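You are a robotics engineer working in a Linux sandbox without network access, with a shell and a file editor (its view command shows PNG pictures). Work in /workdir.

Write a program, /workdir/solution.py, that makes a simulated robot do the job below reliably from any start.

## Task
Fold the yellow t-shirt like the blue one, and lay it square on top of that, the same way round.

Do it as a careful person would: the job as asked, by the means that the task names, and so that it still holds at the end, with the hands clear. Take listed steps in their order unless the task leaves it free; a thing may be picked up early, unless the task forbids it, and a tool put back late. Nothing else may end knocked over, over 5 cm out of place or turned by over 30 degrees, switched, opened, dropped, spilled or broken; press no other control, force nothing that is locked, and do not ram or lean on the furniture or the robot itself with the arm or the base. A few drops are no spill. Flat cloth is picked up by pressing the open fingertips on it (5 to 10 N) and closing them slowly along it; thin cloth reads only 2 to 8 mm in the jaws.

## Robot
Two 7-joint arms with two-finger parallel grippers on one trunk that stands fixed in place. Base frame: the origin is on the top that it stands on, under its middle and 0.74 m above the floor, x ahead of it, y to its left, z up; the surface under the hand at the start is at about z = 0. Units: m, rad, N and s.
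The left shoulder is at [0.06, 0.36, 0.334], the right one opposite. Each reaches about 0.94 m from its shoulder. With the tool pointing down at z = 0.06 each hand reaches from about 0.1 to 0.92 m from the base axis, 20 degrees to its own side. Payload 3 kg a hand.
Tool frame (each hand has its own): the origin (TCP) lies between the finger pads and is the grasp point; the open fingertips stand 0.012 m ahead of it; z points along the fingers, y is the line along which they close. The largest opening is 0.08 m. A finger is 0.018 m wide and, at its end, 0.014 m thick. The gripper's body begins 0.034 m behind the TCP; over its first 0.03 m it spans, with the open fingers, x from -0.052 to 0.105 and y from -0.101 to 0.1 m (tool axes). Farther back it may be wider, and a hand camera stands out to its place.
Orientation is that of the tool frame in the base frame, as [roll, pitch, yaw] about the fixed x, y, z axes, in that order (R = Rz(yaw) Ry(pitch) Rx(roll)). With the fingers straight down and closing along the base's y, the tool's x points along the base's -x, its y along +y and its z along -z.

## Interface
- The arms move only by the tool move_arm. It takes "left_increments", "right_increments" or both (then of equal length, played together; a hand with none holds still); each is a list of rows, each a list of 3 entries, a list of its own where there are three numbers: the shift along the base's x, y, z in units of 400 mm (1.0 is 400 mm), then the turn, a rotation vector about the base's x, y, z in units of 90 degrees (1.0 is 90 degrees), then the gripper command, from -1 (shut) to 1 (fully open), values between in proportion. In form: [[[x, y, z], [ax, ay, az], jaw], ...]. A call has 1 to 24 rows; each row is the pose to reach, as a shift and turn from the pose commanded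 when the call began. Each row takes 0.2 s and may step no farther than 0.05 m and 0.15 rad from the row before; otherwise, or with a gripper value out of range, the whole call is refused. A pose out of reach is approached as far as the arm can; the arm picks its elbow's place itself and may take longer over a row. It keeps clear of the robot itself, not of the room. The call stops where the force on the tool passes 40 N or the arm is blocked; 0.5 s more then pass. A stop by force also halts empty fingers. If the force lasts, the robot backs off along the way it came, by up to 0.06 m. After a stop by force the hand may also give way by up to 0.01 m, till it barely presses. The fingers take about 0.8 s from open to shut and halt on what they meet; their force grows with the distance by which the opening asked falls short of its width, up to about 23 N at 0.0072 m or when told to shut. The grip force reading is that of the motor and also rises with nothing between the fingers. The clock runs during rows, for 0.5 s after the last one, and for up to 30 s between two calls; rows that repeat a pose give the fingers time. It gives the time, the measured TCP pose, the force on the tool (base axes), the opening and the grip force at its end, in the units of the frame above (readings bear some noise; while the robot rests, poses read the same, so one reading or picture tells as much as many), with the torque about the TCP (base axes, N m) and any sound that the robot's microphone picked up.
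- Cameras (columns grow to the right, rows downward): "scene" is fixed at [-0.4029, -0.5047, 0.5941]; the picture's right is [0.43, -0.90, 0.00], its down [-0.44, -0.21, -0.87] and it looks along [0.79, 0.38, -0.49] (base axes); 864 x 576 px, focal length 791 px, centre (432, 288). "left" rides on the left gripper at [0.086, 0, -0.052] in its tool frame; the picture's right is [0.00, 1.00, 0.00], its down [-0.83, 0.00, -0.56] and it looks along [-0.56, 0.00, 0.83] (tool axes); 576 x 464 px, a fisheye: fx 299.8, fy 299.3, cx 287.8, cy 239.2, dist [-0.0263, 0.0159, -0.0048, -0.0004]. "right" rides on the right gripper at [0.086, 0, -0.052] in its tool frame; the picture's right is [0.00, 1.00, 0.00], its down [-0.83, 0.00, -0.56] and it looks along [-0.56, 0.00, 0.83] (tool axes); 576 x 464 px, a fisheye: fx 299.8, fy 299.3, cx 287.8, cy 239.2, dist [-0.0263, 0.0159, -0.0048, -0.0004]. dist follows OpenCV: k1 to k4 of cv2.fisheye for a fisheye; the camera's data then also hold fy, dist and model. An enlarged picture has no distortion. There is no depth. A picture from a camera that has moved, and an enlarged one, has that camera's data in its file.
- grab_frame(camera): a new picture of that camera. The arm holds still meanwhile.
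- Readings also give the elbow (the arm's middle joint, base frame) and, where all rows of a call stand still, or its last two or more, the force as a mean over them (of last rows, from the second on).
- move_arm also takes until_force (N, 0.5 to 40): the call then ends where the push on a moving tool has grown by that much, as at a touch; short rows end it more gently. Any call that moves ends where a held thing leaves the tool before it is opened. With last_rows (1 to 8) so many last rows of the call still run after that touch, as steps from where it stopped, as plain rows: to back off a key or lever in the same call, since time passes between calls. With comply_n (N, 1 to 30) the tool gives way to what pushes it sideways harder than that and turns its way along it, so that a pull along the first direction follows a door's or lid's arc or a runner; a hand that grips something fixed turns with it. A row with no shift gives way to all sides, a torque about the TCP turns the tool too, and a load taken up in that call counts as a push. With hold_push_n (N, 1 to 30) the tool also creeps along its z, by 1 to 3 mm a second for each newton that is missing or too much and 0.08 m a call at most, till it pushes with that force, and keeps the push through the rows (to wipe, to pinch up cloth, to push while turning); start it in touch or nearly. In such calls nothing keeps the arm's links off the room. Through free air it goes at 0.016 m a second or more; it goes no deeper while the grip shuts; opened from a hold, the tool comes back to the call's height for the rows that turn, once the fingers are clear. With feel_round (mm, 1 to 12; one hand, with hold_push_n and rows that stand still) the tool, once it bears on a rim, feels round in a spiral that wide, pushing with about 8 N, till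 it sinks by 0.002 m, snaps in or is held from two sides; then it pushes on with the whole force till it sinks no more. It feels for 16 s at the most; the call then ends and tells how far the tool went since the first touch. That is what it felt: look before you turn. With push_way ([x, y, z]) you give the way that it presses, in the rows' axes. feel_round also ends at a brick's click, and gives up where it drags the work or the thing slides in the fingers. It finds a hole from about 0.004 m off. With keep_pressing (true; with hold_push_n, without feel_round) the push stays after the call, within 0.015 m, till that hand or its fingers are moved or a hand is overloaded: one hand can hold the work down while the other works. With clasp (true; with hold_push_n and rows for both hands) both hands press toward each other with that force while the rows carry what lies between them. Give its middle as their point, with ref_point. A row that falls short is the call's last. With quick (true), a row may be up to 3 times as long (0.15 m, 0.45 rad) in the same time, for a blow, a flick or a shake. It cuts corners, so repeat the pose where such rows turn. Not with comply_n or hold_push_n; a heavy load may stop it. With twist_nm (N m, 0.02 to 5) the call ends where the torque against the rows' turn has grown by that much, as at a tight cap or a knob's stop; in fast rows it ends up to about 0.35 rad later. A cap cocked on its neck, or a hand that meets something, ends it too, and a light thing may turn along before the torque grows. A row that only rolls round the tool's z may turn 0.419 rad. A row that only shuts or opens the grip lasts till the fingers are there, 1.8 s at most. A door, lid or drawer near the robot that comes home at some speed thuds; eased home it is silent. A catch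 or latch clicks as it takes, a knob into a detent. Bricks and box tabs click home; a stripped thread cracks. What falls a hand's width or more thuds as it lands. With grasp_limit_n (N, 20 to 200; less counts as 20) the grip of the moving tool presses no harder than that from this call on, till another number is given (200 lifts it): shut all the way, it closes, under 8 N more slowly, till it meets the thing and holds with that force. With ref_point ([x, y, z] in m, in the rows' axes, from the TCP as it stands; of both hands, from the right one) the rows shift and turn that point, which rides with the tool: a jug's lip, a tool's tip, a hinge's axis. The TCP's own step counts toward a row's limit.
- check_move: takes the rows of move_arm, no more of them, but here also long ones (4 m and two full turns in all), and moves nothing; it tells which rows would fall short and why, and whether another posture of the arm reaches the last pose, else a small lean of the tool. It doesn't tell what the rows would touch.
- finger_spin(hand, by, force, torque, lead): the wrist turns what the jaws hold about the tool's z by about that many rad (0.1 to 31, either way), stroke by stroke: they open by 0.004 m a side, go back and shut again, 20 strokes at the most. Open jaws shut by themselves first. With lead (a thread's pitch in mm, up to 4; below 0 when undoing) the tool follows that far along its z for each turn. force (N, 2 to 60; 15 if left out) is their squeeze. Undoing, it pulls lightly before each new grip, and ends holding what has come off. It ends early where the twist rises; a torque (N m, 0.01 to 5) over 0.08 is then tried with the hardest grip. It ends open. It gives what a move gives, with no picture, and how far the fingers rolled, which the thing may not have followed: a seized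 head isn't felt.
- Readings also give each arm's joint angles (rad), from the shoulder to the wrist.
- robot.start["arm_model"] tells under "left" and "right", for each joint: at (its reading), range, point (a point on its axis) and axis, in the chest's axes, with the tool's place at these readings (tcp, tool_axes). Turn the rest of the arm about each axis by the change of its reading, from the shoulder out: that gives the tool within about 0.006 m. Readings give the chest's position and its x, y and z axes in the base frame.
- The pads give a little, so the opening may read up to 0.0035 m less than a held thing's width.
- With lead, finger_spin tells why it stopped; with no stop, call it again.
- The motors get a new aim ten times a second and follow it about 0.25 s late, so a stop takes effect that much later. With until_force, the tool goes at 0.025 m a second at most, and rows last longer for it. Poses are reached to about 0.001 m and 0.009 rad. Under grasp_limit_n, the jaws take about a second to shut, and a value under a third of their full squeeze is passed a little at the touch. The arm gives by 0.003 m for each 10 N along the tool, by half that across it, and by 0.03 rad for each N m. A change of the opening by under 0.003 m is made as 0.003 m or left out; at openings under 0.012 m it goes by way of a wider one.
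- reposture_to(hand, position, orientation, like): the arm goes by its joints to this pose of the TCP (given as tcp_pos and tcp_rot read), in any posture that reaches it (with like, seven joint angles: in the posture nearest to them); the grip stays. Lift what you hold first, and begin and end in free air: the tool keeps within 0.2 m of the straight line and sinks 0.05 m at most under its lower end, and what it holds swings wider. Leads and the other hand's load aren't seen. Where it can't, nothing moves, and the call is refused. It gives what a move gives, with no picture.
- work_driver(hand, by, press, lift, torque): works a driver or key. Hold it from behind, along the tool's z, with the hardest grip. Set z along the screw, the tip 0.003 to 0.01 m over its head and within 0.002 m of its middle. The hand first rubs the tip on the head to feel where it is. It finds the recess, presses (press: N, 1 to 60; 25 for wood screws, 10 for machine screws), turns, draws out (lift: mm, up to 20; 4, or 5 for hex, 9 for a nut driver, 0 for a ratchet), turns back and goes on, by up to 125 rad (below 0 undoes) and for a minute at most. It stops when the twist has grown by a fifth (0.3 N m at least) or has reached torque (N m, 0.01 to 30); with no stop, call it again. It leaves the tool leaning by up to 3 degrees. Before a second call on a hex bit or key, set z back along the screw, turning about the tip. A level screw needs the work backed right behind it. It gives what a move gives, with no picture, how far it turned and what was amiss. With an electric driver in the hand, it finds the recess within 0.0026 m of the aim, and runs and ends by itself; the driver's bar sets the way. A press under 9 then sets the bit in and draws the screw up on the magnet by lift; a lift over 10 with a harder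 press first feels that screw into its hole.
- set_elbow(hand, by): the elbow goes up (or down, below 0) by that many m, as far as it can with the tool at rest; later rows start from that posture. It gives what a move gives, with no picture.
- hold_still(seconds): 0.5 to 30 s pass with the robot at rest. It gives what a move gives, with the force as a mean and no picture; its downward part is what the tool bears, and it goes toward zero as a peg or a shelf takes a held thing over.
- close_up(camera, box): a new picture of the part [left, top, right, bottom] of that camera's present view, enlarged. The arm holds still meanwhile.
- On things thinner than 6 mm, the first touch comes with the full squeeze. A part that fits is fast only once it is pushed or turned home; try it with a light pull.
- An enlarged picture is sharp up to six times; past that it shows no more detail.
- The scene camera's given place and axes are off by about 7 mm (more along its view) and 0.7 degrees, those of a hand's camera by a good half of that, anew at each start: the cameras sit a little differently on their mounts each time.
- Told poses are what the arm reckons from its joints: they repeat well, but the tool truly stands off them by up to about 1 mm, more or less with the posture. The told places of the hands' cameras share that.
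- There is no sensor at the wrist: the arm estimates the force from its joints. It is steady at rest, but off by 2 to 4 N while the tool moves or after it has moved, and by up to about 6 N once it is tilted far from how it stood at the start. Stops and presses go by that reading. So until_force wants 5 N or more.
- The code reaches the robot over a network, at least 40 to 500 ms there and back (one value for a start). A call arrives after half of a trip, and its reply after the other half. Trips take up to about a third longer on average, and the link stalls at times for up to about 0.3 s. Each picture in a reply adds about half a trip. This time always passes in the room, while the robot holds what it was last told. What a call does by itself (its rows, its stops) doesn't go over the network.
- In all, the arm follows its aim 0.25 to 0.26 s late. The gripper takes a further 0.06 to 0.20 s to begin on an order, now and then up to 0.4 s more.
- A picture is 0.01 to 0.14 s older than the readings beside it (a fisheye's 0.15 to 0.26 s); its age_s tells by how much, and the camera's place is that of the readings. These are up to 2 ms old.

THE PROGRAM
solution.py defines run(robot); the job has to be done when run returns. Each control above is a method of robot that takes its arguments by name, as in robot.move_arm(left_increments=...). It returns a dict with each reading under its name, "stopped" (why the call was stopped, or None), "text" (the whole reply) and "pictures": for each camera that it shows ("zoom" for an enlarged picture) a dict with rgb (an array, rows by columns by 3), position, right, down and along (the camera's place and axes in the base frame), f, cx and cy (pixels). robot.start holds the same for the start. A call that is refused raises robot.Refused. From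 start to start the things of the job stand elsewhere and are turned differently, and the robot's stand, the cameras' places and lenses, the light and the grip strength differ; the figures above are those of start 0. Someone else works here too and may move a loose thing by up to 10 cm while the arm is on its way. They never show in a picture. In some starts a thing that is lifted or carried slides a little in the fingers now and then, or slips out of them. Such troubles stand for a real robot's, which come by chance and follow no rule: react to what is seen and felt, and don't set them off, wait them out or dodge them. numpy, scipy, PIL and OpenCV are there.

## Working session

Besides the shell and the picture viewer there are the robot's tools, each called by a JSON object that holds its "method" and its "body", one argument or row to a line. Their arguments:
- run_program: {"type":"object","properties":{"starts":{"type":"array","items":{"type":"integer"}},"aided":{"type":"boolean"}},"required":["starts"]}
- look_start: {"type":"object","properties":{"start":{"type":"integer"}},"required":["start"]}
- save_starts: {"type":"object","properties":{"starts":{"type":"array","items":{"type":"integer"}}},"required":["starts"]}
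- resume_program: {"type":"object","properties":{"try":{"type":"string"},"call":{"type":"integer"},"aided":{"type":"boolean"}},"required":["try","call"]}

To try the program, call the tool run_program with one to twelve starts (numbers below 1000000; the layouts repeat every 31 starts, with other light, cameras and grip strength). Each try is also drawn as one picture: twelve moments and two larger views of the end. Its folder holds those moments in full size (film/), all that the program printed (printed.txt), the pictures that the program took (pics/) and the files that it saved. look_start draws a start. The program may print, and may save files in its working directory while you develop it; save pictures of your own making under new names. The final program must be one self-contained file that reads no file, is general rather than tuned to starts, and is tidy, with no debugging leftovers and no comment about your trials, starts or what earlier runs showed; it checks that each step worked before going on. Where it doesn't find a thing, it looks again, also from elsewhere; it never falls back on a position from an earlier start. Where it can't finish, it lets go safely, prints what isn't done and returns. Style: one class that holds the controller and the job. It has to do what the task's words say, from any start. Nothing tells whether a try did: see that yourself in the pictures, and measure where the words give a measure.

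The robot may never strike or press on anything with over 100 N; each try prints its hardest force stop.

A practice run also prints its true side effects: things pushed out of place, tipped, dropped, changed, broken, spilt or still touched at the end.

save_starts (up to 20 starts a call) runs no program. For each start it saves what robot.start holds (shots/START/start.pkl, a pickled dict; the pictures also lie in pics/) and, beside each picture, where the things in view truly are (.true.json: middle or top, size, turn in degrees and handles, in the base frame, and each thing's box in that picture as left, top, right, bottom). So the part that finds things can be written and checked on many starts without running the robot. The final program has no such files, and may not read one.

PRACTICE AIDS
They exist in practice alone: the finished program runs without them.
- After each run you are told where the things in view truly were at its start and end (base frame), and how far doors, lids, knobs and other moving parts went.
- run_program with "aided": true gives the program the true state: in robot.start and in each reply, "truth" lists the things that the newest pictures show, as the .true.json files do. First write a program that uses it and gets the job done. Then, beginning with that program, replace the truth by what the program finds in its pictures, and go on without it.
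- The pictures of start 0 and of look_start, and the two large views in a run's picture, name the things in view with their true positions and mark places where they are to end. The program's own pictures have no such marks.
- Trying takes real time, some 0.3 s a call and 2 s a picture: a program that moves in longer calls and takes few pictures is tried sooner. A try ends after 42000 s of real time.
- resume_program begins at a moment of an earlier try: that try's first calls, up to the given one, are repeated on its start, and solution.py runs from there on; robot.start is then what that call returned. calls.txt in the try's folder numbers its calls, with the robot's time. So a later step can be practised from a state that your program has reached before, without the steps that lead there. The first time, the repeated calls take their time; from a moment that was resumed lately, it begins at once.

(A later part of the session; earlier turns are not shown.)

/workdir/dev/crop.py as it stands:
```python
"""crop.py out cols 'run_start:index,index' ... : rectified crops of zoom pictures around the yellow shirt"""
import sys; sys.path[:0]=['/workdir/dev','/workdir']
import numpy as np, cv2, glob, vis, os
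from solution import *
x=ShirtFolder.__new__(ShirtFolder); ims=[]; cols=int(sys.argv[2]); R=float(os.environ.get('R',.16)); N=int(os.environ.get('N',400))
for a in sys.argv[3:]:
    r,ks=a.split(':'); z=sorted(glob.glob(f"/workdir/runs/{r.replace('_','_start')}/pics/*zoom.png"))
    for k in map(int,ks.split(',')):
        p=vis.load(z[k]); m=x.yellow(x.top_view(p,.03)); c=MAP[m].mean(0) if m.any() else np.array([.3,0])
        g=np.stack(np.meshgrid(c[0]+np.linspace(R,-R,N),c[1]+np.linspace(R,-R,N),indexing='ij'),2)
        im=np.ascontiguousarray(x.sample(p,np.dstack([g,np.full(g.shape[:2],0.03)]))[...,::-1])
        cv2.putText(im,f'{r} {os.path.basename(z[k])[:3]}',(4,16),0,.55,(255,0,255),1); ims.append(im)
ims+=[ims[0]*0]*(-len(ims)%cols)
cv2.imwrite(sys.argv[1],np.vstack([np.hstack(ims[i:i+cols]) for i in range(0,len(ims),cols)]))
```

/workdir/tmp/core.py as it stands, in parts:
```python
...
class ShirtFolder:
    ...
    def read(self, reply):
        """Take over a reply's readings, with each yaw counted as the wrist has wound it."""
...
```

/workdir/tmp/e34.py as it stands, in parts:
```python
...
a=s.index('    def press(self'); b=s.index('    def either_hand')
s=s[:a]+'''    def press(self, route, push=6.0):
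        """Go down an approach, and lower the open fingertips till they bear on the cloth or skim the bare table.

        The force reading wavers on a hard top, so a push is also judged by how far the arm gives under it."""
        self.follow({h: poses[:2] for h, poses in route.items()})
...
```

```bash
cd /workdir && for s in 74 68 76 75; do echo == $s; python - $s <<'EOF'
import sys,re
for l in open(f'/workdir/runs/035_start{sys.argv[1]}/log.txt'):
    if ' state' in l or 'pinched' in l:
        m=re.findall(r'([lr]):\[([^]]*)\] F(\[[^]]*\]) w=([\d.]+)',l)
        print(l.split()[0],l.split()[2],*(f"{h}:{' '.join(p.split()[:3])} F{F} w={w}" for h,p,F,w in m),l.split()[-1] if '=' in l.split()[-1] else '')
    elif 'slanting' in l or ' lie ' in l: print(l.strip()[:150])
EOF
done | cut -c1-170 | head -150
```

```text
== 74
30.8 pinched l:0.258 -0.188 0.021 F[1.4, 0.9, 2.9] w=0.008 r:0.36 -0.152 0.52 F[-1.3, -0.7, 2.6] w=0.08 
35.6 state l:0.379 -0.049 0.548 F[-1.9, -1.5, -4.5] w=0.008 r:0.4 -0.35 0.34 F[-1.0, -0.6, 2.0] w=0.08 length=0.396
54.6 pinched l:0.41 0.2 0.186 F[1.9, -1.8, -0.7] w=0.008 r:0.38 -0.019 0.015 F[-0.7, 0.6, 6.9] w=0.0036 
60.2 state l:0.401 0.25 0.34 F[0.0, -2.6, -1.4] w=0.0796 r:0.38 -0.051 0.548 F[-0.2, -0.4, 0.0] w=0.0036 length=0.5
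73.0 pinched l:0.378 -0.089 0.017 F[-2.6, -1.4, 5.1] w=0.0052 r:0.409 -0.3 0.29 F[-0.4, -0.6, 1.3] w=0.0036 
79.3 state l:0.42 0.187 0.367 F[-0.2, -4.0, -1.5] w=0.0048 r:0.42 -0.273 0.369 F[-1.7, 2.3, 0.5] w=0.0036 span=0.46
83.1 state l:0.38 -0.05 0.55 F[2.4, -2.1, -3.1] w=0.0048 r:0.4 -0.349 0.34 F[-1.1, -1.3, 1.5] w=0.08 length=0.5
101.5 pinched l:0.41 0.2 0.29 F[-0.8, -2.2, -1.7] w=0.0048 r:0.385 -0.022 0.015 F[0.9, -1.1, 4.8] w=0.0044 
107.3 state l:0.42 0.148 0.37 F[-1.1, -0.3, -2.7] w=0.0048 r:0.42 -0.274 0.369 F[0.5, 1.0, 0.6] w=0.0044 span=0.422
112.0 state l:0.4 0.25 0.34 F[1.8, -3.0, -1.2] w=0.0796 r:0.38 -0.051 0.55 F[-1.3, -0.2, -0.1] w=0.0044 length=0.5
130.9 pinched l:0.452 -0.067 0.016 F[0.0, 0.2, 5.0] w=0.0048 r:0.41 -0.299 0.289 F[-1.0, -0.9, 1.1] w=0.0044 
139.0 state l:0.42 0.211 0.367 F[0.0, -2.4, -1.9] w=0.0044 r:0.42 -0.275 0.37 F[-0.9, 2.3, 1.0] w=0.004 span=0.486
159.1  1599 slanting shape=[ 0.417  0.212  0.055 -0.1    0.21   1.014 -0.18   0.277] error=0.011 neck=1 wanted=1
179.8 pinched l:0.42 -0.052 0.52 F[0.0, -1.5, -0.9] w=0.0784 r:0.528 -0.164 0.014 F[-1.8, -1.6, 7.2] w=0.0044 
184.6 state l:0.4 0.249 0.339 F[2.8, -1.9, 0.6] w=0.0784 r:0.38 -0.051 0.548 F[0.4, -1.5, -0.6] w=0.0044 length=0.456
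205.1 pinched l:0.332 -0.059 0.019 F[0.4, -1.6, 3.5] w=0.0064 r:0.41 -0.299 0.246 F[-1.1, 0.2, -0.1] w=0.0044 
209.8 state l:0.419 0.141 0.367 F[-0.5, -3.8, -1.2] w=0.0044 r:0.42 -0.273 0.37 F[0.5, 2.7, 1.5] w=0.0036 span=0.414
215.0 state l:0.38 -0.05 0.549 F[0.3, -2.7, -4.3] w=0.0044 r:0.4 -0.35 0.34 F[0.2, -1.2, 0.9] w=0.0796 length=0.454
230.3 pinched l:0.41 0.2 0.245 F[-0.1, -1.8, -1.8] w=0.0044 r:0.373 -0.015 0.018 F[-0.8, 0.6, 8.1] w=0.004 
235.1 state l:0.419 0.136 0.37 F[0.3, -6.0, -1.0] w=0.0044 r:0.418 -0.273 0.368 F[-1.4, 5.9, 0.1] w=0.004 span=0.408
240.4 state l:0.4 0.253 0.339 F[2.7, -2.1, 0.7] w=0.0796 r:0.38 -0.05 0.55 F[-0.4, -0.2, -0.4] w=0.004 length=0.5
255.2 pinched l:0.387 -0.092 0.016 F[-2.1, -0.3, 1.7] w=0.0044 r:0.411 -0.3 0.29 F[0.4, -0.7, 0.2] w=0.004 
260.6 state l:0.42 0.142 0.367 F[1.0, -1.1, -2.1] w=0.0044 r:0.419 -0.275 0.37 F[-0.8, -1.2, -0.1] w=0.004 span=0.417
264.2 state l:0.379 -0.05 0.55 F[-0.4, 0.5, -3.8] w=0.0044 r:0.401 -0.35 0.34 F[-0.7, -0.1, 1.4] w=0.0796 length=0.496
282.3 pinched l:0.41 0.2 0.286 F[1.5, -1.9, -2.6] w=0.0044 r:0.4 -0.001 0.017 F[-0.9, 0.8, 8.7] w=0.0064 
287.7 state l:0.42 0.152 0.371 F[-0.6, -3.3, 0.3] w=0.0044 r:0.419 -0.275 0.367 F[-0.7, 1.5, 0.5] w=0.006 span=0.427
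291.9 state l:0.4 0.25 0.34 F[1.1, -3.4, -0.4] w=0.0796 r:0.38 -0.05 0.55 F[-1.1, 0.1, 0.8] w=0.006 length=0.474
310.2 pinched l:0.383 -0.09 0.018 F[0.2, -0.8, 4.6] w=0.0048 r:0.41 -0.3 0.264 F[0.1, 0.4, 0.6] w=0.006 
315.0 state l:0.419 0.147 0.366 F[0.1, -5.4, -1.8] w=0.0044 r:0.421 -0.273 0.369 F[0.0, 3.1, 1.8] w=0.006 span=0.42
319.2 state l:0.38 -0.051 0.55 F[1.5, -3.0, -2.0] w=0.0044 r:0.399 -0.351 0.341 F[0.9, 0.5, 0.9] w=0.0784 length=0.464
337.3 pinched l:0.41 0.2 0.254 F[-1.3, -1.5, -1.3] w=0.0044 r:0.377 -0.035 0.015 F[0.8, -0.4, 4.6] w=0.0048 
343.9 state l:0.419 0.17 0.37 F[1.7, -2.5, -2.3] w=0.0044 r:0.42 -0.273 0.368 F[-0.4, 1.1, 0.6] w=0.0048 span=0.444
345.3 state l:0.419 0.17 0.37 F[1.6, -0.2, -1.8] w=0.07 r:0.42 -0.274 0.368 F[-0.6, -0.9, 0.5] w=0.0048 
360.2  3636 slanting shape=[ 0.263  0.079  0.07  -0.022 -0.228  0.829  0.219  0.247] error=0.052 neck=-1 wanted=-1
372.8 pinched l:0.439 0.007 0.025 F[0.3, 0.9, 3.1] w=0.008 r:0.379 -0.479 0.52 F[0.1, -0.1, 1.4] w=0.0788 
377.7 state l:0.378 -0.049 0.548 F[-0.3, 0.3, -0.8] w=0.0076 r:0.401 -0.35 0.34 F[-0.8, -0.1, 2.5] w=0.0788 length=0.252
398.1 pinched l:0.411 0.198 0.1 F[0.6, -1.9, -1.2] w=0.0076 r:0.385 0.022 0.016 F[1.8, 0.1, 6.3] w=0.0044 
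405.3 state l:0.4 0.25 0.34 F[1.8, -2.7, -1.6] w=0.0796 r:0.378 -0.05 0.547 F[-0.6, -1.3, -0.7] w=0.004 length=0.498
419.7 pinched l:0.449 -0.09 0.017 F[-0.3, 0.0, 7.0] w=0.004 r:0.411 -0.3 0.287 F[-0.1, 0.0, 1.3] w=0.004 
424.2 state l:0.42 0.134 0.368 F[0.9, -4.7, -2.2] w=0.0036 r:0.419 -0.273 0.37 F[0.3, 2.8, 1.0] w=0.004 span=0.407
428.0 state l:0.38 -0.05 0.55 F[-1.5, -0.8, -2.4] w=0.0036 r:0.4 -0.35 0.34 F[0.1, -1.1, 1.4] w=0.0784 length=0.472
452.4 pinched l:0.41 0.201 0.262 F[0.7, -3.2, -2.3] w=0.0036 r:0.402 -0.021 0.015 F[-0.6, -1.9, 6.7] w=0.004 
457.0 state l:0.42 0.137 0.371 F[0.1, -3.8, -1.7] w=0.0036 r:0.419 -0.275 0.368 F[-0.5, 2.5, 0.7] w=0.004 span=0.412
461.4 state l:0.4 0.25 0.34 F[1.9, -2.0, -1.9] w=0.0784 r:0.38 -0.05 0.551 F[-0.1, 0.1, 0.1] w=0.004 length=0.5
475.5 pinched l:0.4 -0.055 0.015 F[-0.3, -0.6, 6.7] w=0.0048 r:0.41 -0.3 0.29 F[-0.6, -0.3, 1.1] w=0.004 
482.7 state l:0.42 0.203 0.367 F[0.6, -6.6, -1.5] w=0.0048 r:0.419 -0.273 0.37 F[0.1, 3.8, 0.6] w=0.004 span=0.475
500.4  4749 slanting shape=[ 0.393  0.168  0.122 -0.245 -0.065  1.047 -0.141  0.312] error=0.014 neck=-1 wanted=-1
523.1 pinched l:0.575 0.189 0.014 F[0.4, -1.2, 4.0] w=0.004 r:0.38 -0.374 0.52 F[-0.6, 0.1, 0.9] w=0.078 
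527.9 state l:0.379 -0.049 0.549 F[-0.7, -0.2, -2.6] w=0.004 r:0.4 -0.35 0.34 F[-0.3, -0.6, 2.9] w=0.078 length=0.5
545.2 pinched l:0.411 0.199 0.289 F[1.7, -0.6, -2.8] w=0.004 r:0.368 -0.038 0.016 F[-1.1, 0.0, 8.0] w=0.0044 
553.6 state l:0.42 0.233 0.37 F[0.6, -6.1, -0.7] w=0.0036 r:0.419 -0.274 0.368 F[-1.7, 4.7, 1.0] w=0.004 span=0.507
573.8  5184 slanting shape=[ 0.413  0.173  0.083 -0.224 -0.149  1.154 -0.122  0.28 ] error=0.004 neck=-1 wanted=-1
600.4 pinched l:0.291 0.156 0.014 F[1.9, -1.3, -0.7] w=0.004 r:0.522 -0.11 0.015 F[-1.1, -1.3, 7.4] w=0.004 
606.8 state l:0.579 0.164 0.41 F[-2.5, -6.1, -2.1] w=0.004 r:0.578 -0.229 0.408 F[0.5, 1.1, 0.1] w=0.004 span=0.393
620.0  5369 lie shape=[ 0.077  0.169  0.14   0.08   0.384  0.36  -0.009  1.03 ] error=0.009 front=0.364
639.8 pinched l:0.426 0.034 0.019 F[1.1, -2.4, 5.7] w=0.0052 r:0.443 -0.273 0.015 F[-0.6, -0.3, 6.3] w=0.0036 
645.1 state l:0.576 0.128 0.407 F[1.8, -1.8, -2.2] w=0.0044 r:0.577 -0.213 0.408 F[0.1, 0.3, 0.4] w=0.0036 span=0.341
657.8  5547 lie shape=[0.09  0.052 0.16  0.17  0.369 0.452 0.065 0.895] error=0.005 front=0.209
678.2 pinched l:0.419 0.144 0.016 F[0.2, -1.3, 7.7] w=0.0036 r:0.453 -0.196 0.015 F[-0.1, -0.7, 6.5] w=0.0044 
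683.7 state l:0.577 0.149 0.407 F[-0.2, -4.1, -0.5] w=0.002 r:0.577 -0.229 0.408 F[-0.4, 1.8, 1.6] w=0.004 span=0.378
695.9  5748 lie shape=[ 0.079  0.122  0.132  0.158  0.434  0.383 -0.237  0.954] error=0.005 front=0.465
716.4 pinched l:0.486 0.056 0.015 F[0.5, -1.5, 4.0] w=0.004 r:0.441 -0.262 0.015 F[-0.3, -0.4, 7.0] w=0.004 
722.9 state l:0.578 0.173 0.408 F[0.5, -3.9, -2.4] w=0.004 r:0.577 -0.221 0.407 F[-0.3, 1.5, 0.8] w=0.004 span=0.394
735.6  5961 lie shape=[ 0.08   0.04   0.135  0.182  0.438  0.373 -0.376  0.88 ] error=0.007 front=0.322
735.6 state l:0.42 -0.06 0.52 F[-0.8, -1.3, -0.3] w=0.08 r:0.38 -0.48 0.519 F[-1.5, -0.4, 1.3] w=0.0796 
== 68
23.4 pinched l:0.36 0.094 0.519 F[0.8, 1.4, 3.4] w=0.08 r:0.261 0.109 0.016 F[-0.6, 0.3, 2.6] w=0.0046 
28.2 state l:0.4 0.38 0.34 F[0.5, -0.1, 1.8] w=0.08 r:0.38 0.079 0.549 F[-0.7, -1.0, -2.5] w=0.0046 length=0.362
50.2 pinched l:0.337 0.055 0.019 F[-0.8, 1.8, 10.9] w=0.0067 r:0.41 -0.17 0.152 F[-0.8, 0.5, -0.2] w=0.0046 
56.0 state l:0.38 0.08 0.548 F[0.5, -0.5, 0.5] w=0.0061 r:0.4 -0.221 0.34 F[-1.0, -1.1, -1.3] w=0.0794 length=0.422
74.3 pinched l:0.409 0.33 0.211 F[0.3, 1.8, 0.8] w=0.0061 r:0.394 0.094 0.015 F[-1.5, -1.5, 4.2] w=0.004 
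79.8 state l:0.42 0.318 0.37 F[1.3, -4.9, 0.9] w=0.0065 r:0.419 -0.124 0.367 F[-1.1, 4.6, -0.5] w=0.0038 span=0.442
85.4 state l:0.401 0.381 0.34 F[1.0, -0.5, 2.1] w=0.0794 r:0.381 0.081 0.551 F[-0.9, -0.8, -0.9] w=0.0038 length=0.5
108.9 pinched l:0.414 0.105 0.015 F[-0.5, 0.7, 6.9] w=0.0049 r:0.409 -0.171 0.29 F[-1.3, -0.7, -0.5] w=0.0038 
118.8 state l:0.42 0.318 0.368 F[-0.7, -3.3, 2.0] w=0.0048 r:0.42 -0.206 0.37 F[-0.1, 1.3, -0.8] w=0.0038 span=0.525
134.7  1495 slanting shape=[ 0.419  0.164  0.065 -0.22  -0.073  1.072  0.02   0.281] error=0.005 neck=-1 wanted=1
153.0 pinched l:0.537 0.315 0.015 F[1.1, 0.8, 5.0] w=0.0034 r:0.38 -0.34 0.52 F[-1.5, -0.7, -1.8] w=0.0799 
157.7 state l:0.379 0.069 0.549 F[-0.3, 0.3, 2.3] w=0.0034 r:0.4 -0.229 0.34 F[-0.8, -1.5, -0.6] w=0.0799 length=0.48
171.1 pinched l:0.41 0.32 0.27 F[-0.6, 0.7, 2.6] w=0.0034 r:0.402 0.12 0.016 F[-0.6, -0.7, 4.1] w=0.0067 
175.8 state l:0.42 0.3 0.371 F[-0.2, -6.0, 0.6] w=0.0032 r:0.418 -0.119 0.369 F[-1.9, 4.9, -0.7] w=0.0067 span=0.419
180.8 state l:0.4 0.372 0.34 F[0.8, 1.0, 2.3] w=0.0797 r:0.38 0.07 0.55 F[-1.7, -1.0, -2.4] w=0.0066 length=0.482
196.0 pinched l:0.381 0.038 0.015 F[1.6, 0.3, 4.7] w=0.0043 r:0.41 -0.179 0.272 F[-1.0, -1.9, -1.3] w=0.0066 
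200.8 state l:0.42 0.304 0.368 F[-0.3, -5.4, 0.7] w=0.0042 r:0.421 -0.114 0.37 F[-0.3, 4.1, -1.0] w=0.0067 span=0.418
205.0 state l:0.38 0.07 0.55 F[1.2, -0.7, 1.0] w=0.0042 r:0.4 -0.231 0.34 F[-1.1, -1.3, -0.4] w=0.0798 length=0.474
222.8 pinched l:0.41 0.32 0.264 F[0.7, -0.8, 1.6] w=0.0042 r:0.428 0.117 0.016 F[-0.8, -2.3, 5.5] w=0.0067 
227.4 state l:0.42 0.301 0.37 F[-0.2, -4.9, 2.5] w=0.0042 r:0.419 -0.116 0.368 F[-1.2, 5.3, -0.4] w=0.0064 span=0.417
231.4 state l:0.399 0.372 0.339 F[1.6, -0.3, 2.7] w=0.0797 r:0.379 0.07 0.55 F[-0.4, -1.4, -1.6] w=0.0064 length=0.476
251.8 pinched l:0.354 0.041 0.015 F[-1.9, 0.7, 6.7] w=0.0046 r:0.411 -0.179 0.266 F[-0.9, -1.5, -1.1] w=0.0064 
258.0 state l:0.42 0.305 0.368 F[-0.1, -3.4, 1.5] w=0.0044 r:0.419 -0.133 0.37 F[-1.7, 0.9, -0.3] w=0.0064 span=0.439
261.9 state l:0.38 0.07 0.55 F[0.6, 0.4, 2.5] w=0.0043 r:0.4 -0.23 0.34 F[-0.5, -1.5, -1.3] w=0.0782 length=0.5
280.8 pinched l:0.41 0.32 0.29 F[0.2, -0.6, 2.0] w=0.0043 r:0.427 0.06 0.015 F[-1.1, -0.6, 4.0] w=0.0044 
289.5 state l:0.42 0.303 0.37 F[0.7, -5.9, 3.1] w=0.0044 r:0.419 -0.205 0.367 F[-0.3, 2.9, -1.3] w=0.0044 span=0.508
306.4  3198 slanting shape=[ 0.415  0.147  0.115 -0.259 -0.096  1.033 -0.085  0.307] error=0.014 neck=-1 wanted=1
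320.2 pinched l:0.419 0.298 0.52 F[0.8, 1.3, 3.3] w=0.08 r:0.479 0.153 0.017 F[-0.5, 0.1, 2.0] w=0.0053 
325.2 state l:0.401 0.38 0.34 F[0.0, 0.2, 3.0] w=0.08 r:0.38 0.079 0.549 F[-3.0, -1.8, -2.8] w=0.0053 length=0.5
343.6 pinched l:0.413 0.054 0.014 F[-0.3, -0.4, 7.8] w=0.0043 r:0.41 -0.17 0.29 F[-0.7, -1.4, -1.8] w=0.0053 
351.2 state l:0.42 0.319 0.369 F[-0.4, -4.0, -0.6] w=0.0043 r:0.419 -0.151 0.37 F[-1.1, 0.5, -0.6] w=0.0053 span=0.47
375.1  3712 slanting shape=[ 0.377  0.155  0.075 -0.232 -0.069  1.054 -0.114  0.284] error=0.006 neck=1 wanted=1
401.2 pinched l:0.458 0.268 0.015 F[-0.9, -0.7, 7.3] w=0.0031 r:0.192 0.129 0.015 F[-0.3, -2.5, 1.5] w=0.0058 
406.7 state l:0.574 0.479 0.408 F[-0.2, -2.3, 1.8] w=0.003 r:0.573 0.157 0.409 F[-2.0, -0.4, -0.5] w=0.0054 span=0.322
421.0  3945 lie shape=[0.072 0.13  0.134 0.094 0.349 0.335 0.043 1.078] error=0.016 front=0.322
421.0 state l:0.42 0.331 0.52 F[2.0, -1.1, 0.5] w=0.08 r:0.38 -0.34 0.519 F[-2.6, 0.3, -1.3] w=0.08 
== 76
28.6 pinched l:0.36 0.103 0.52 F[-2.0, 0.3, 1.8] w=0.0799 r:0.108 0.083 0.015 F[1.4, 0.3, 3.7] w=0.0065 
36.8 state l:0.4 0.33 0.341 F[-0.5, 0.2, 0.2] w=0.0799 r:0.38 0.031 0.55 F[0.8, 1.0, -2.7] w=0.005 length=0.404
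58.0 pinched l:0.409 0.004 0.019 F[-1.6, -0.7, 6.8] w=0.0063 r:0.41 -0.22 0.193 F[-1.0, 1.2, -1.6] w=0.005 
64.1 state l:0.38 0.029 0.547 F[-1.8, 1.1, 0.1] w=0.005 r:0.4 -0.27 0.34 F[1.9, 0.2, -0.6] w=0.0781 length=0.472
83.2 pinched l:0.409 0.281 0.262 F[-1.0, -0.4, -0.6] w=0.005 r:0.337 0.072 0.014 F[1.6, -0.3, 3.9] w=0.0031 
89.7 state l:0.421 0.241 0.37 F[-1.1, -5.8, 0.7] w=0.005 r:0.419 -0.215 0.368 F[0.6, 7.1, -1.8] w=0.0031 span=0.457
93.9 state l:0.4 0.331 0.34 F[-1.3, -0.5, 1.1] w=0.0781 r:0.38 0.029 0.55 F[0.2, 1.2, -2.4] w=0.0029 length=0.5
113.4 pinched l:0.395 0.045 0.015 F[-0.2, 0.2, 5.7] w=0.005 r:0.41 -0.22 0.289 F[0.5, 0.8, -1.3] w=0.0029 
121.8 state l:0.42 0.243 0.368 F[-1.6, -2.6, 0.6] w=0.0049 r:0.42 -0.244 0.371 F[0.2, 4.0, -1.7] w=0.0031 span=0.488
137.8  1389 slanting shape=[ 0.403  0.222  0.059 -0.102  0.1    1.119 -0.227  0.289] error=0.013 neck=1 wanted=1
159.4 pinched l:0.407 0.326 0.519 F[-0.9, 0.2, 1.1] w=0.0787 r:0.487 0.203 0.014 F[1.0, 1.4, 3.3] w=0.0043 
164.2 state l:0.399 0.331 0.339 F[-1.5, 0.3, 1.5] w=0.0787 r:0.38 0.029 0.547 F[-0.4, 1.7, -2.4] w=0.0041 length=0.476
176.4 pinched l:0.375 0.013 0.016 F[-5.5, 1.3, 8.9] w=0.0067 r:0.41 -0.219 0.266 F[0.1, 1.8, -0.4] w=0.004 
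181.8 state l:0.42 0.245 0.367 F[-1.3, -3.4, 0.6] w=0.0063 r:0.421 -0.19 0.37 F[1.3, 4.0, -0.8] w=0.0049 span=0.436
187.0 state l:0.38 0.03 0.55 F[-0.7, 0.5, 0.5] w=0.0063 r:0.4 -0.27 0.34 F[1.1, 1.5, -1.6] w=0.0799 length=0.486
206.2 pinched l:0.409 0.281 0.277 F[-0.8, -0.1, -0.8] w=0.0063 r:0.382 0.079 0.014 F[1.3, -0.3, 4.6] w=0.0049 
211.8 state l:0.419 0.243 0.37 F[-1.6, -2.5, 0.4] w=0.0063 r:0.419 -0.196 0.368 F[1.4, 4.9, -1.3] w=0.0049 span=0.439
215.5 state l:0.401 0.33 0.341 F[-1.4, 1.4, 1.6] w=0.0796 r:0.38 0.031 0.551 F[-0.8, 1.6, -2.9] w=0.0049 length=0.5
230.1 pinched l:0.43 0.036 0.014 F[-2.0, 0.1, 5.0] w=0.0063 r:0.41 -0.221 0.29 F[1.2, 0.7, 0.2] w=0.0049 
238.5 state l:0.42 0.243 0.369 F[-1.5, -2.1, 0.8] w=0.0061 r:0.419 -0.251 0.37 F[0.9, 3.3, -2.2] w=0.0049 span=0.495
255.6  2566 slanting shape=[ 0.405  0.154  0.037 -0.181 -0.04   1.138  0.047  0.281] error=0.006 neck=1 wanted=1
285.8 pinched l:0.469 0.344 0.015 F[-1.9, 1.6, 3.3] w=0.0045 r:0.209 0.097 0.014 F[-0.2, 1.2, 3.2] w=0.005 
292.1 state l:0.574 0.491 0.409 F[-1.9, 0.2, 0.1] w=0.0043 r:0.574 0.096 0.408 F[-0.9, 3.1, -1.1] w=0.0047 span=0.395
304.8  2978 lie shape=[ 0.044  0.071  0.141 -0.012  0.461  0.368  0.417  0.635] error=0.025 front=0.273
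304.8 state l:0.42 0.32 0.52 F[-1.6, 0.1, 1.3] w=0.0781 r:0.381 -0.339 0.52 F[1.3, 1.3, -1.4] w=0.0796 
== 75
26.2 pinched l:0.36 0.057 0.52 F[0.1, 2.2, 0.2] w=0.0801 r:0.296 0.035 0.021 F[0.7, 0.9, 5.6] w=0.0064 
31.9 state l:0.4 0.329 0.339 F[1.5, 1.8, 0.5] w=0.0801 r:0.38 0.029 0.548 F[-1.5, -0.6, -1.2] w=0.0062 length=0.338
51.0 pinched l:0.325 0.026 0.016 F[-2.8, 0.8, 5.0] w=0.0045 r:0.41 -0.22 0.128 F[-0.1, 0.5, 0.5] w=0.0062 
57.4 state l:0.38 0.031 0.548 F[-1.4, 2.1, 0.3] w=0.0045 r:0.4 -0.27 0.34 F[-0.9, -0.5, -0.4] w=0.0787 length=0.5
76.0 pinched l:0.41 0.28 0.29 F[-2.2, -0.9, 0.8] w=0.0045 r:0.395 -0.002 0.015 F[-0.3, -0.3, 5.1] w=0.0053 
84.6 state l:0.42 0.244 0.37 F[-0.7, -1.1, -2.9] w=0.0045 r:0.418 -0.284 0.367 F[0.5, 3.6, 0.4] w=0.005 span=0.529
107.6  1245 slanting shape=[ 0.439  0.147  0.086 -0.219 -0.088  1.107 -0.095  0.276] error=0.006 neck=-1 wanted=1
125.0 pinched l:0.552 0.306 0.015 F[-1.1, 2.1, 1.8] w=0.0034 r:0.38 -0.34 0.52 F[-0.8, -0.1, 0.3] w=0.079 
129.9 state l:0.379 0.03 0.548 F[-1.1, 0.5, -0.1] w=0.0034 r:0.4 -0.27 0.34 F[-1.6, -0.6, 0.9] w=0.079 length=0.478
149.7 pinched l:0.41 0.28 0.268 F[-0.1, -0.2, 0.1] w=0.0034 r:0.404 0.068 0.015 F[-0.2, -0.4, 5.0] w=0.0045 
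156.1 state l:0.42 0.244 0.37 F[-0.8, -4.1, -1.8] w=0.0034 r:0.419 -0.194 0.367 F[-0.5, 3.6, -0.6] w=0.0045 span=0.438
160.1 state l:0.4 0.329 0.34 F[-1.4, -2.5, 0.3] w=0.0798 r:0.38 0.03 0.551 F[-0.2, 0.1, -1.1] w=0.0045 length=0.5
178.3 pinched l:0.39 0.06 0.015 F[-2.7, -0.5, 5.7] w=0.0045 r:0.41 -0.22 0.289 F[-0.5, 0.4, -0.2] w=0.0045 
187.3 state l:0.42 0.243 0.368 F[-1.4, -4.1, 0.2] w=0.0045 r:0.42 -0.279 0.37 F[-0.9, 4.2, -1.3] w=0.0045 span=0.522
207.9  2020 slanting shape=[ 0.375  0.191  0.1   -0.241 -0.129  1.112 -0.074  0.311] error=0.011 neck=1 wanted=1
228.7 pinched l:0.409 0.281 0.52 F[-0.2, -0.1, 2.0] w=0.0801 r:0.455 0.123 0.014 F[0.8, 1.3, 5.4] w=0.0048 
233.6 state l:0.4 0.33 0.34 F[-0.9, -0.7, 1.7] w=0.0801 r:0.379 0.028 0.548 F[-1.0, 1.1, -0.3] w=0.0045 length=0.37
251.8 pinched l:0.35 0.12 0.016 F[-0.9, 0.8, 3.1] w=0.005 r:0.41 -0.219 0.16 F[-1.1, 0.4, 0.0] w=0.0045 
258.5 state l:0.38 0.03 0.549 F[0.1, 1.3, -1.5] w=0.005 r:0.401 -0.27 0.34 F[0.1, -0.4, -0.7] w=0.0795 length=0.5
276.5 pinched l:0.41 0.279 0.29 F[-2.2, -1.5, 1.1] w=0.005 r:0.437 0.022 0.016 F[-0.1, 2.0, 4.1] w=0.0059 
```

```bash
cd /workdir && cat > dev/mont.py <<'EOF'
"""mont.py cols scale files..."""
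import sys,cv2,numpy as np,os
c=int(sys.argv[1]); sc=float(sys.argv[2]); ims=[]
for f in sys.argv[3:]:
    im=cv2.resize(cv2.imread(f),None,fx=sc,fy=sc,interpolation=cv2.INTER_AREA); cv2.putText(im,f.replace('runs/','').replace('start','').replace('pics/','')[:-4],(3,12),0,.42,(255,0,255),1); ims.append(im)
H=max(i.shape[0] for i in ims); W=max(i.shape[1] for i in ims)
ims=[np.pad(i,((0,H-i.shape[0]),(0,W-i.shape[1]),(0,0))) for i in ims]; ims+=[ims[0]*0]*(-len(ims)%c)
cv2.imwrite('/workdir/tmp/a.png',np.vstack([np.hstack(ims[i:i+c]) for i in range(0,len(ims),c)]))
EOF
python dev/mont.py 5 0.8 runs/035_start74/v*.png; python - <<'EOF'
import re,glob
for d in sorted(glob.glob('/workdir/runs/03[0-9]_start*')):
    out=[]
    try: L=open(d+'/log.txt').read().splitlines()
    except: continue
    for l in L:
        if m:=re.search(r' length=([\d.]+)',l): out.append(f'L{m[1][1:]}')
        elif m:=re.search(r' span=([\d.]+)',l): out.append(f's{m[1][1:]}')
        elif m:=re.search(r'slanting.*error=([\d.]+) neck=(\S+) wanted=(\S+)',l): out.append(f'[S{float(m[1])*1000:.0f}{"" if m[2]==m[3] else "x"}]')
        elif m:=re.search(r' lie .*error=([\d.]+)',l): out.append(f'[F{float(m[1])*1000:.0f}]')
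        elif 'TROUBLE' in l: out.append('T')
        elif ' strip ' in l: out.append('STRIP'); break
    print(d[-11:],*out)
EOF
```

```text
030_start12
030_start13
030_start14
030_start15
030_start16
030_start17
030_start18
030_start19
030_start20
030_start21
031_start22
031_start23
031_start24
031_start25
031_start26
031_start27
031_start28
031_start29
031_start30
032_start31 L.3 L.5 s.524 [S4] s.394 [F4] s.393 [F2] STRIP
032_start42 L.432 L.5 s.442 L.496 s.455 L.5 s.526 [S10] s.394 [F3] s.394 [F4] s.393 [F3] STRIP
032_start43 L.362 L.5 s.53 [S8] s.394 [F9] s.323 [F7] s.38 [F3] STRIP
032_start45 L.394 L.474 s.513 [S9] s.395 [F28] T L.486 L.5 s.501 [S6] s.394 [F4] STRIP
032_start50 L.296 L.49 s.487 [S13x] L.5 s.505 [S7] s.386 [F7] s.394 [F3] s.393 [F3] STRIP
032_start59 L.334 T T T T T T T T T
033_start33 L.436 L.5 s.47 [S9] s.395 [F15] T [F13] s.394 [F8] s.393 [F11] T [F10] s.393 [F10] T
033_start40 L.38 L.5 s.527 [S5] s.393 [F4] s.393 [F3] s.389 [F2] STRIP
033_start47 L.378 L.488 s.5 [S9] s.389 [F4] s.394 [F3] STRIP
033_start55 L.326 L.49 s.467 L.492 s.449 L.5 s.523 [S7] s.394 [F6] s.394 [F3] s.394 [F3] STRIP
033_start56 L.394 L.488 s.525 [S7] s.394 [F4] s.395 [F5] s.393 [F5] s.395 [F7] s.393 [F6] s.394 [F5] s.392 T
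033_start60 L.424 L.5 s.529 [S7] s.394 [F3] s.394 [F5] s.389 [F7] s.394 [F5] s.394 [F7] s.394 [F5] s.394 T
034_start37 L.386 L.436 s.433 L.49 s.467 L.5 s.529 [S8x] T [S8x] L.476 s.484 [S5] s.37 [F5] s.391 [F3] s.394 [F3] STRIP
034_start44 T L.342 L.5 s.516 [S8x] L.474 s.487 T L.448 L.464 s.458 L.5 s.502 [S5] s.333 [F29] T
034_start73 L.27 L.5 s.525 [S9] s.393 [F4] s.393 [F2] s.39 [F3] STRIP
034_start86 L.404 L.5 s.496 [S11x] L.5 s.43 L.484 s.471 [S9] s.387 [F6] T [F5] T [F4] s.395 [F6] s.357 [F7] s.394 [F9] s.393 [F6] T
034_start90 L.386 L.5 s.528 [S10] s.394 [F4] s.395 [F3] s.394 [F3] s.395 [F3] s.393 [F3] STRIP
034_start91 L.43 L.5 s.501 [S14] L.466 s.449 L.496 s.477 [S12] L.476 s.472 [S5] s.389 [F5] s.395 [F3] STRIP
35_start104 L.272 L.5 s.529 [S7] s.395 [F5] s.394 [F3] s.391 [F4] STRIP
035_start64 L.338 L.492 s.508 [S5] s.394 [F6] s.393 [F2] s.394 [F3] STRIP
035_start68 L.362 L.422 s.442 L.5 s.525 [S5x] L.48 s.419 L.482 s.418 L.474 s.417 L.476 s.439 L.5 s.508 [S14x] L.5 s.47 [S6] s.322 [F16] T
035_start74 L.396 L.5 s.46 L.5 s.422 L.5 s.486 [S11] L.456 s.414 L.454 s.408 L.5 s.417 L.496 s.427 L.474 s.42 L.464 s.444 T [S52] L.252 L.498 s.407 L.472 s.412 L.5 s.475 [S14] L.5 s.507 [S4] s.393 [F9] s.341 [F5] s.378 [F5] s.394 [F7] T
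035_start75 L.338 L.5 s.529 [S6x] L.478 s.438 L.5 s.522 [S11] L.37 L.5 s.485 [S6] s.316 [F33] T
035_start76 L.404 L.472 s.457 L.5 s.488 [S13] L.476 s.436 L.486 s.439 L.5 s.495 [S6] s.395 [F25] T
```

View /workdir/tmp/a.png

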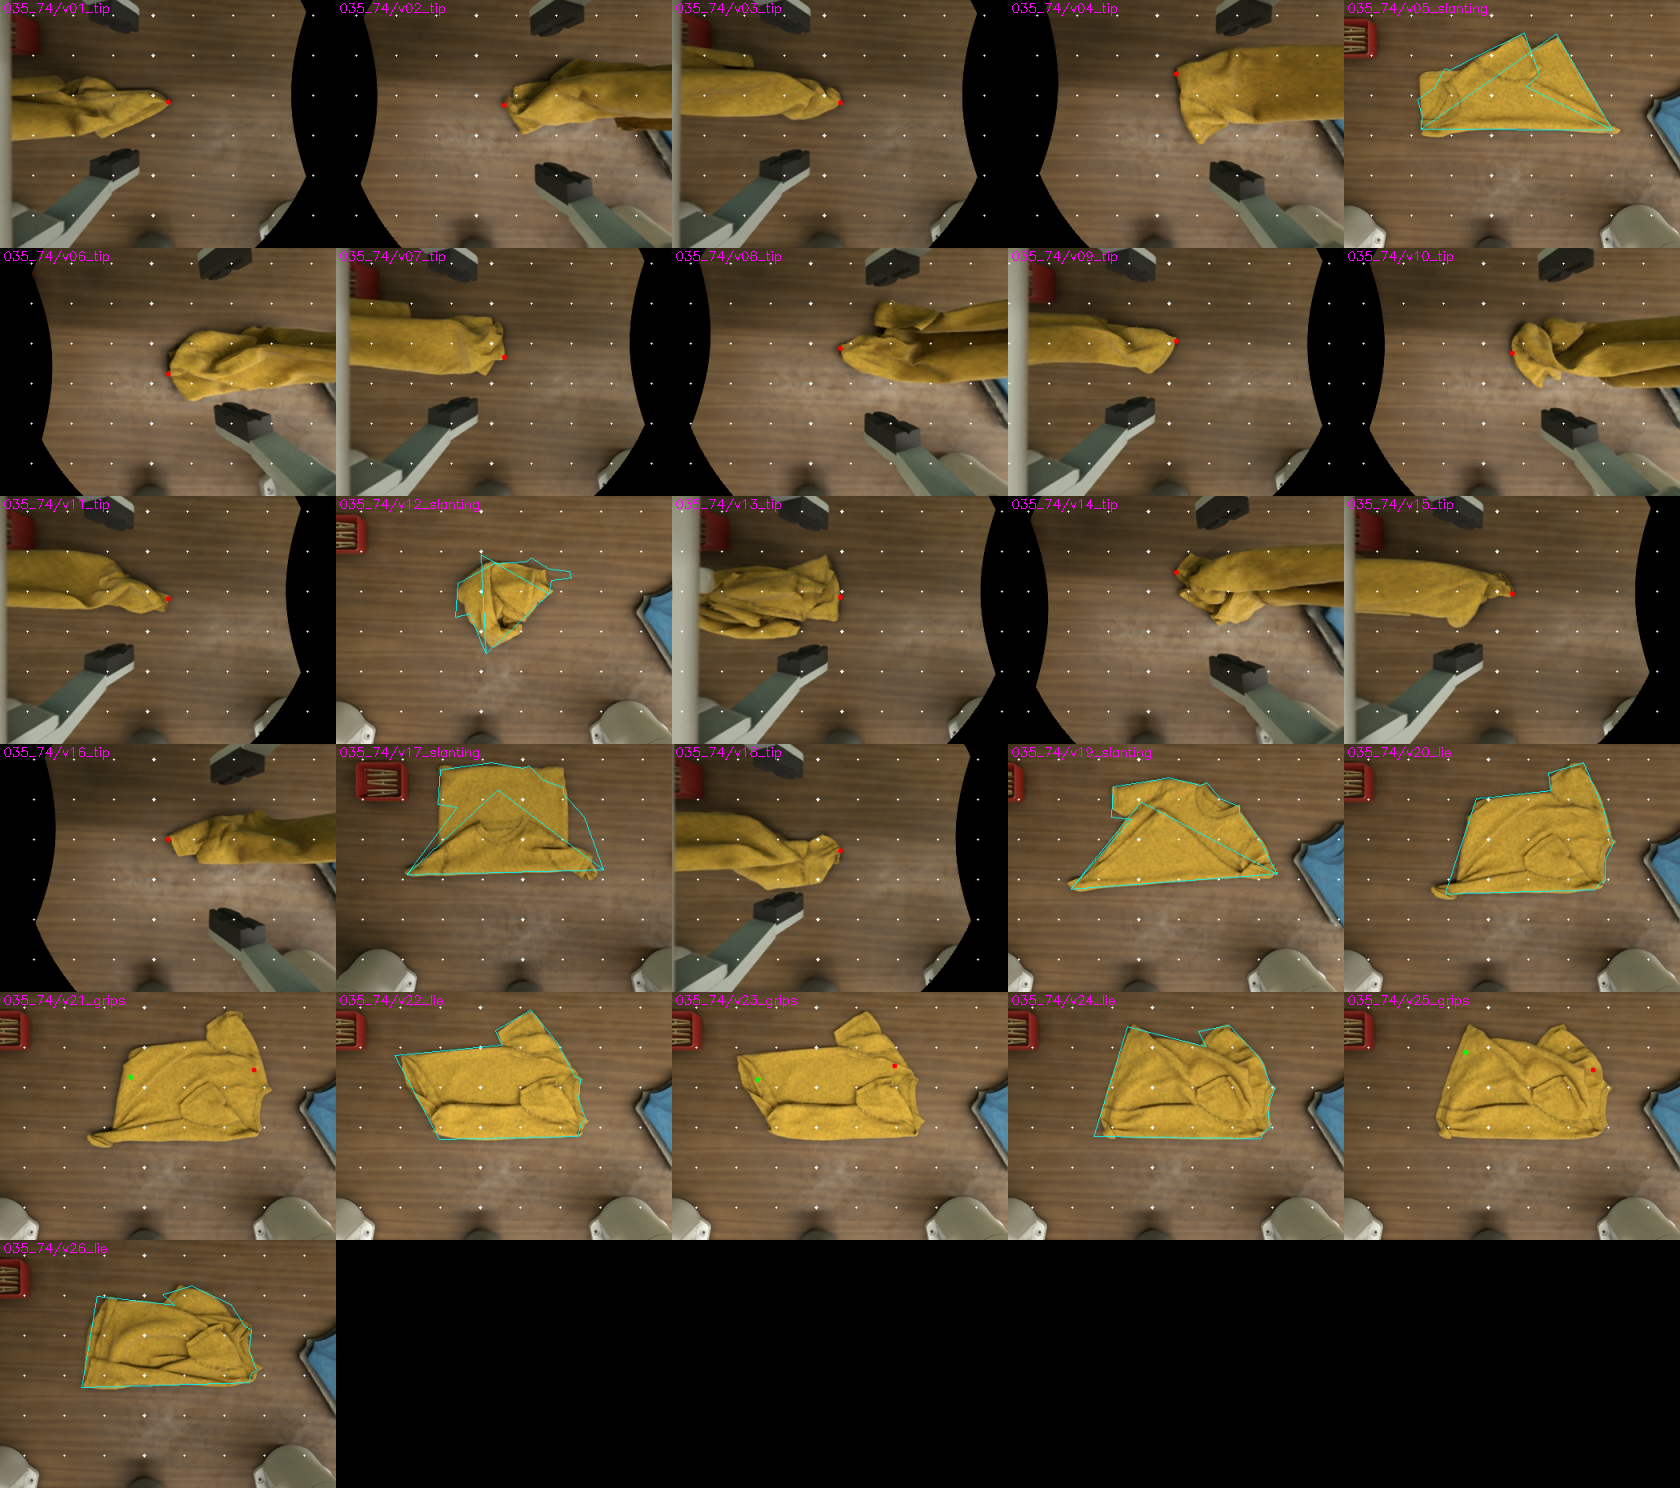

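```bash
cd /workdir && python dev/oncheck.py 035_104 035_64; cp tmp/a.png tmp/b.png; N=400 R=.2 python dev/crop.py tmp/c.png 4 035_104:-6,-4,-3,-2 035_64:-8,-6,-4,-2; ls runs/035_start104/pics runs/035_start64/pics | grep -v json | tr '\n' ' '; grep "folded\|<left>\|<right>" runs/035_start64/log.txt | tail -22 | cut -c1-250
```

```text
035_104 176_zoom.png
    packet box=[ 0.308 -0.463 -0.612  0.233  0.194] over=0.02 fill=1.022
    not neat
    check front=0.719 offset=[ 0.001 -0.01 ] bare=0.0 rough=0.0989999994635582 miss=0.024 turn=-0.069 size=[0.245 0.221]
    the shirt does not lie square on the pile
035_104 179_zoom.png
    packet box=[ 0.309 -0.463 -0.613  0.233  0.195] over=0.02 fill=1.022
    not neat
    check front=0.719 offset=[ 0.001 -0.013] bare=0.0 rough=0.09799999743700027 miss=0.024 turn=-0.07 size=[0.246 0.221]
    the shirt does not lie square on the pile
035_104 185_zoom.png
    packet box=[ 0.308 -0.463 -0.613  0.234  0.194] over=0.02 fill=1.022
    not neat
    check front=0.736 offset=[ 0.001 -0.01 ] bare=0.0 rough=0.09700000286102295 miss=0.024 turn=-0.07 size=[0.246 0.222]
    the shirt does not lie square on the pile
035_64 185_zoom.png
    packet box=[0.301 0.283 2.669 0.228 0.184] over=0.011 fill=1.01
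    check front=0.86 offset=[0.001 0.007] bare=0.003 rough=0.06599999964237213 miss=0.027 turn=0.058 size=[0.242 0.197]
    the shirt does not lie square on the pile
035_64 198_zoom.png
    packet box=[0.301 0.284 2.678 0.228 0.184] over=0.01 fill=1.009
    check front=0.856 offset=[0.001 0.008] bare=0.002 rough=0.0689999982714653 miss=0.027 turn=0.067 size=[0.243 0.197]
    the shirt does not lie square on the pile
runs/035_start104/pics: 000_left.png 000_right.png 000_scene.png 002_left.png 003_right.png 007_right.png 008_zoom.png 018_right.png 022_right.png 033_left.png 035_left.png 053_left.png 054_right.png 056_left.png 057_zoom.png 076_left.png 077_zoom.png 093_left.png 094_zoom.png 110_left.png 111_zoom.png 123_left.png 124_zoom.png 133_left.png 134_right.png 141_left.png 142_right.png 144_right.png 145_zoom.png 148_left.png 149_zoom.png 161_left.png 162_right.png 163_scene.png 168_left.png 169_right.png 170_scene.png 175_right.png 176_zoom.png 178_right.png 179_zoom.png 181_left.png 182_right.png 184_right.png 185_zoom.png 194_right.png 197_right.png 206_left.png 207_right.png  runs/035_start64/pics: 000_left.png 000_right.png 000_scene.png 002_left.png 003_right.png 006_right.png 007_zoom.png 015_right.png 018_right.png 028_left.png 030_left.png 048_left.png 049_right.png 050_right.png 051_zoom.png 069_right.png 070_zoom.png 085_right.png 086_zoom.png 101_right.png 102_zoom.png 113_right.png 114_zoom.png 123_left.png 124_right.png 130_left.png 131_right.png 133_left.png 134_zoom.png 137_right.png 138_zoom.png 150_left.png 151_right.png 153_left.png 154_zoom.png 157_right.png 158_zoom.png 170_left.png 171_right.png 172_scene.png 177_left.png 178_right.png 179_scene.png 184_left.png 185_zoom.png 186_left.png 187_zoom.png 189_left.png 192_left.png 194_left.png 195_right.png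 197_left.png 198_zoom.png 205_left.png 207_left.png 216_left.png 217_right.png  388.3  2851     folded white t-shirt [0.29, 0.296, 0.01] {'yaw': 56.0}
 388.3  2853     folded blue t-shirt [0.298, 0.298, 0.031] {'yaw': 59.0}
 388.3  2853     folded white t-shirt [0.29, 0.296, 0.01] {'yaw': 56.0}
 397.6  3022 <left> cross 0.006 [[0.176, 0.261, 0.04], [0.281, 0.371, 0.051], [0.3, 0.346, 0.067], [0.258, 0.348, 0.059]] neck [0.205, 0.351, 0.043] open 0.27 top 0.082 rect [[0.423, 0.323], [0.232, 0.408], [0.165, 0.245], [0.347, 0.177]] 
 397.6  3022     folded blue t-shirt [0.298, 0.298, 0.031] {'yaw': 59.0}
 397.6  3022     folded white t-shirt [0.29, 0.296, 0.01] {'yaw': 56.0}
 397.6  3025     folded blue t-shirt [0.298, 0.298, 0.031] {'yaw': 59.0}
 397.6  3025     folded white t-shirt [0.29, 0.296, 0.01] {'yaw': 56.0}
 397.6  3028     folded blue t-shirt [0.298, 0.298, 0.031] {'yaw': 59.0}
 397.6  3028     folded white t-shirt [0.29, 0.296, 0.01] {'yaw': 56.0}
 412.9  3133 <left> cross 0.006 [[0.176, 0.261, 0.039], [0.28, 0.37, 0.05], [0.298, 0.346, 0.067], [0.257, 0.348, 0.059]] neck [0.203, 0.351, 0.043] open 0.29 top 0.08 rect [[0.436, 0.311], [0.231, 0.408], [0.165, 0.244], [0.348, 0.176]] 
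 416.2  3138     folded blue t-shirt [0.298, 0.298, 0.031] {'yaw': 59.0}
 416.2  3138     folded white t-shirt [0.29, 0.296, 0.01] {'yaw': 56.0}
 420.2  3141     folded blue t-shirt [0.298, 0.298, 0.031] {'yaw': 59.0}
 420.2  3141     folded white t-shirt [0.29, 0.296, 0.01] {'yaw': 56.0}
 443.3  3360 <left> cross 0.004 [[0.375, -0.002, 0.244], [0.405, 0.028, 0.259], [0.372, 0.018, 0.447], [0.342, 0.021, 0.498]] neck [0.289, 0.045, 0.494] open 0.12 top 0.552 rect [[0.458, 0.039], [0.306, 0.064], [0.272, -0.031], [0.407, -0.065]] 
 443.3  3360     folded blue t-shirt [0.298, 0.298, 0.031] {'yaw': 59.0}
 443.3  3360     folded white t-shirt [0.29, 0.296, 0.01] {'yaw': 56.0}
 447.5  3419 <left> cross -0.015 [[0.358, -0.023, 0.009], [0.439, -0.009, 0.015], [0.387, -0.198, 0.029], [0.368, -0.223, 0.055]] neck [0.309, -0.215, 0.053] open 0.26 top 0.102 rect [[0.481, -0.018], [0.349, -0.022], [0.31, -0.28], [0.439, -0.259]] 
 447.5  3419     folded blue t-shirt [0.298, 0.298, 0.031] {'yaw': 59.0}
 447.5  3419     folded white t-shirt [0.29, 0.296, 0.01] {'yaw': 56.0}
 466.1  3618 <left> cross -0.016 [[0.349, -0.029, 0.009], [0.443, -0.008, 0.004], [0.388, -0.199, 0.019], [0.366, -0.216, 0.041]] neck [0.306, -0.212, 0.037] open 0.28 top 0.091 rect [[0.444, -0.257], [0.488, -0.015], [0.34, -0.028], [0.309, -0.282]]
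```

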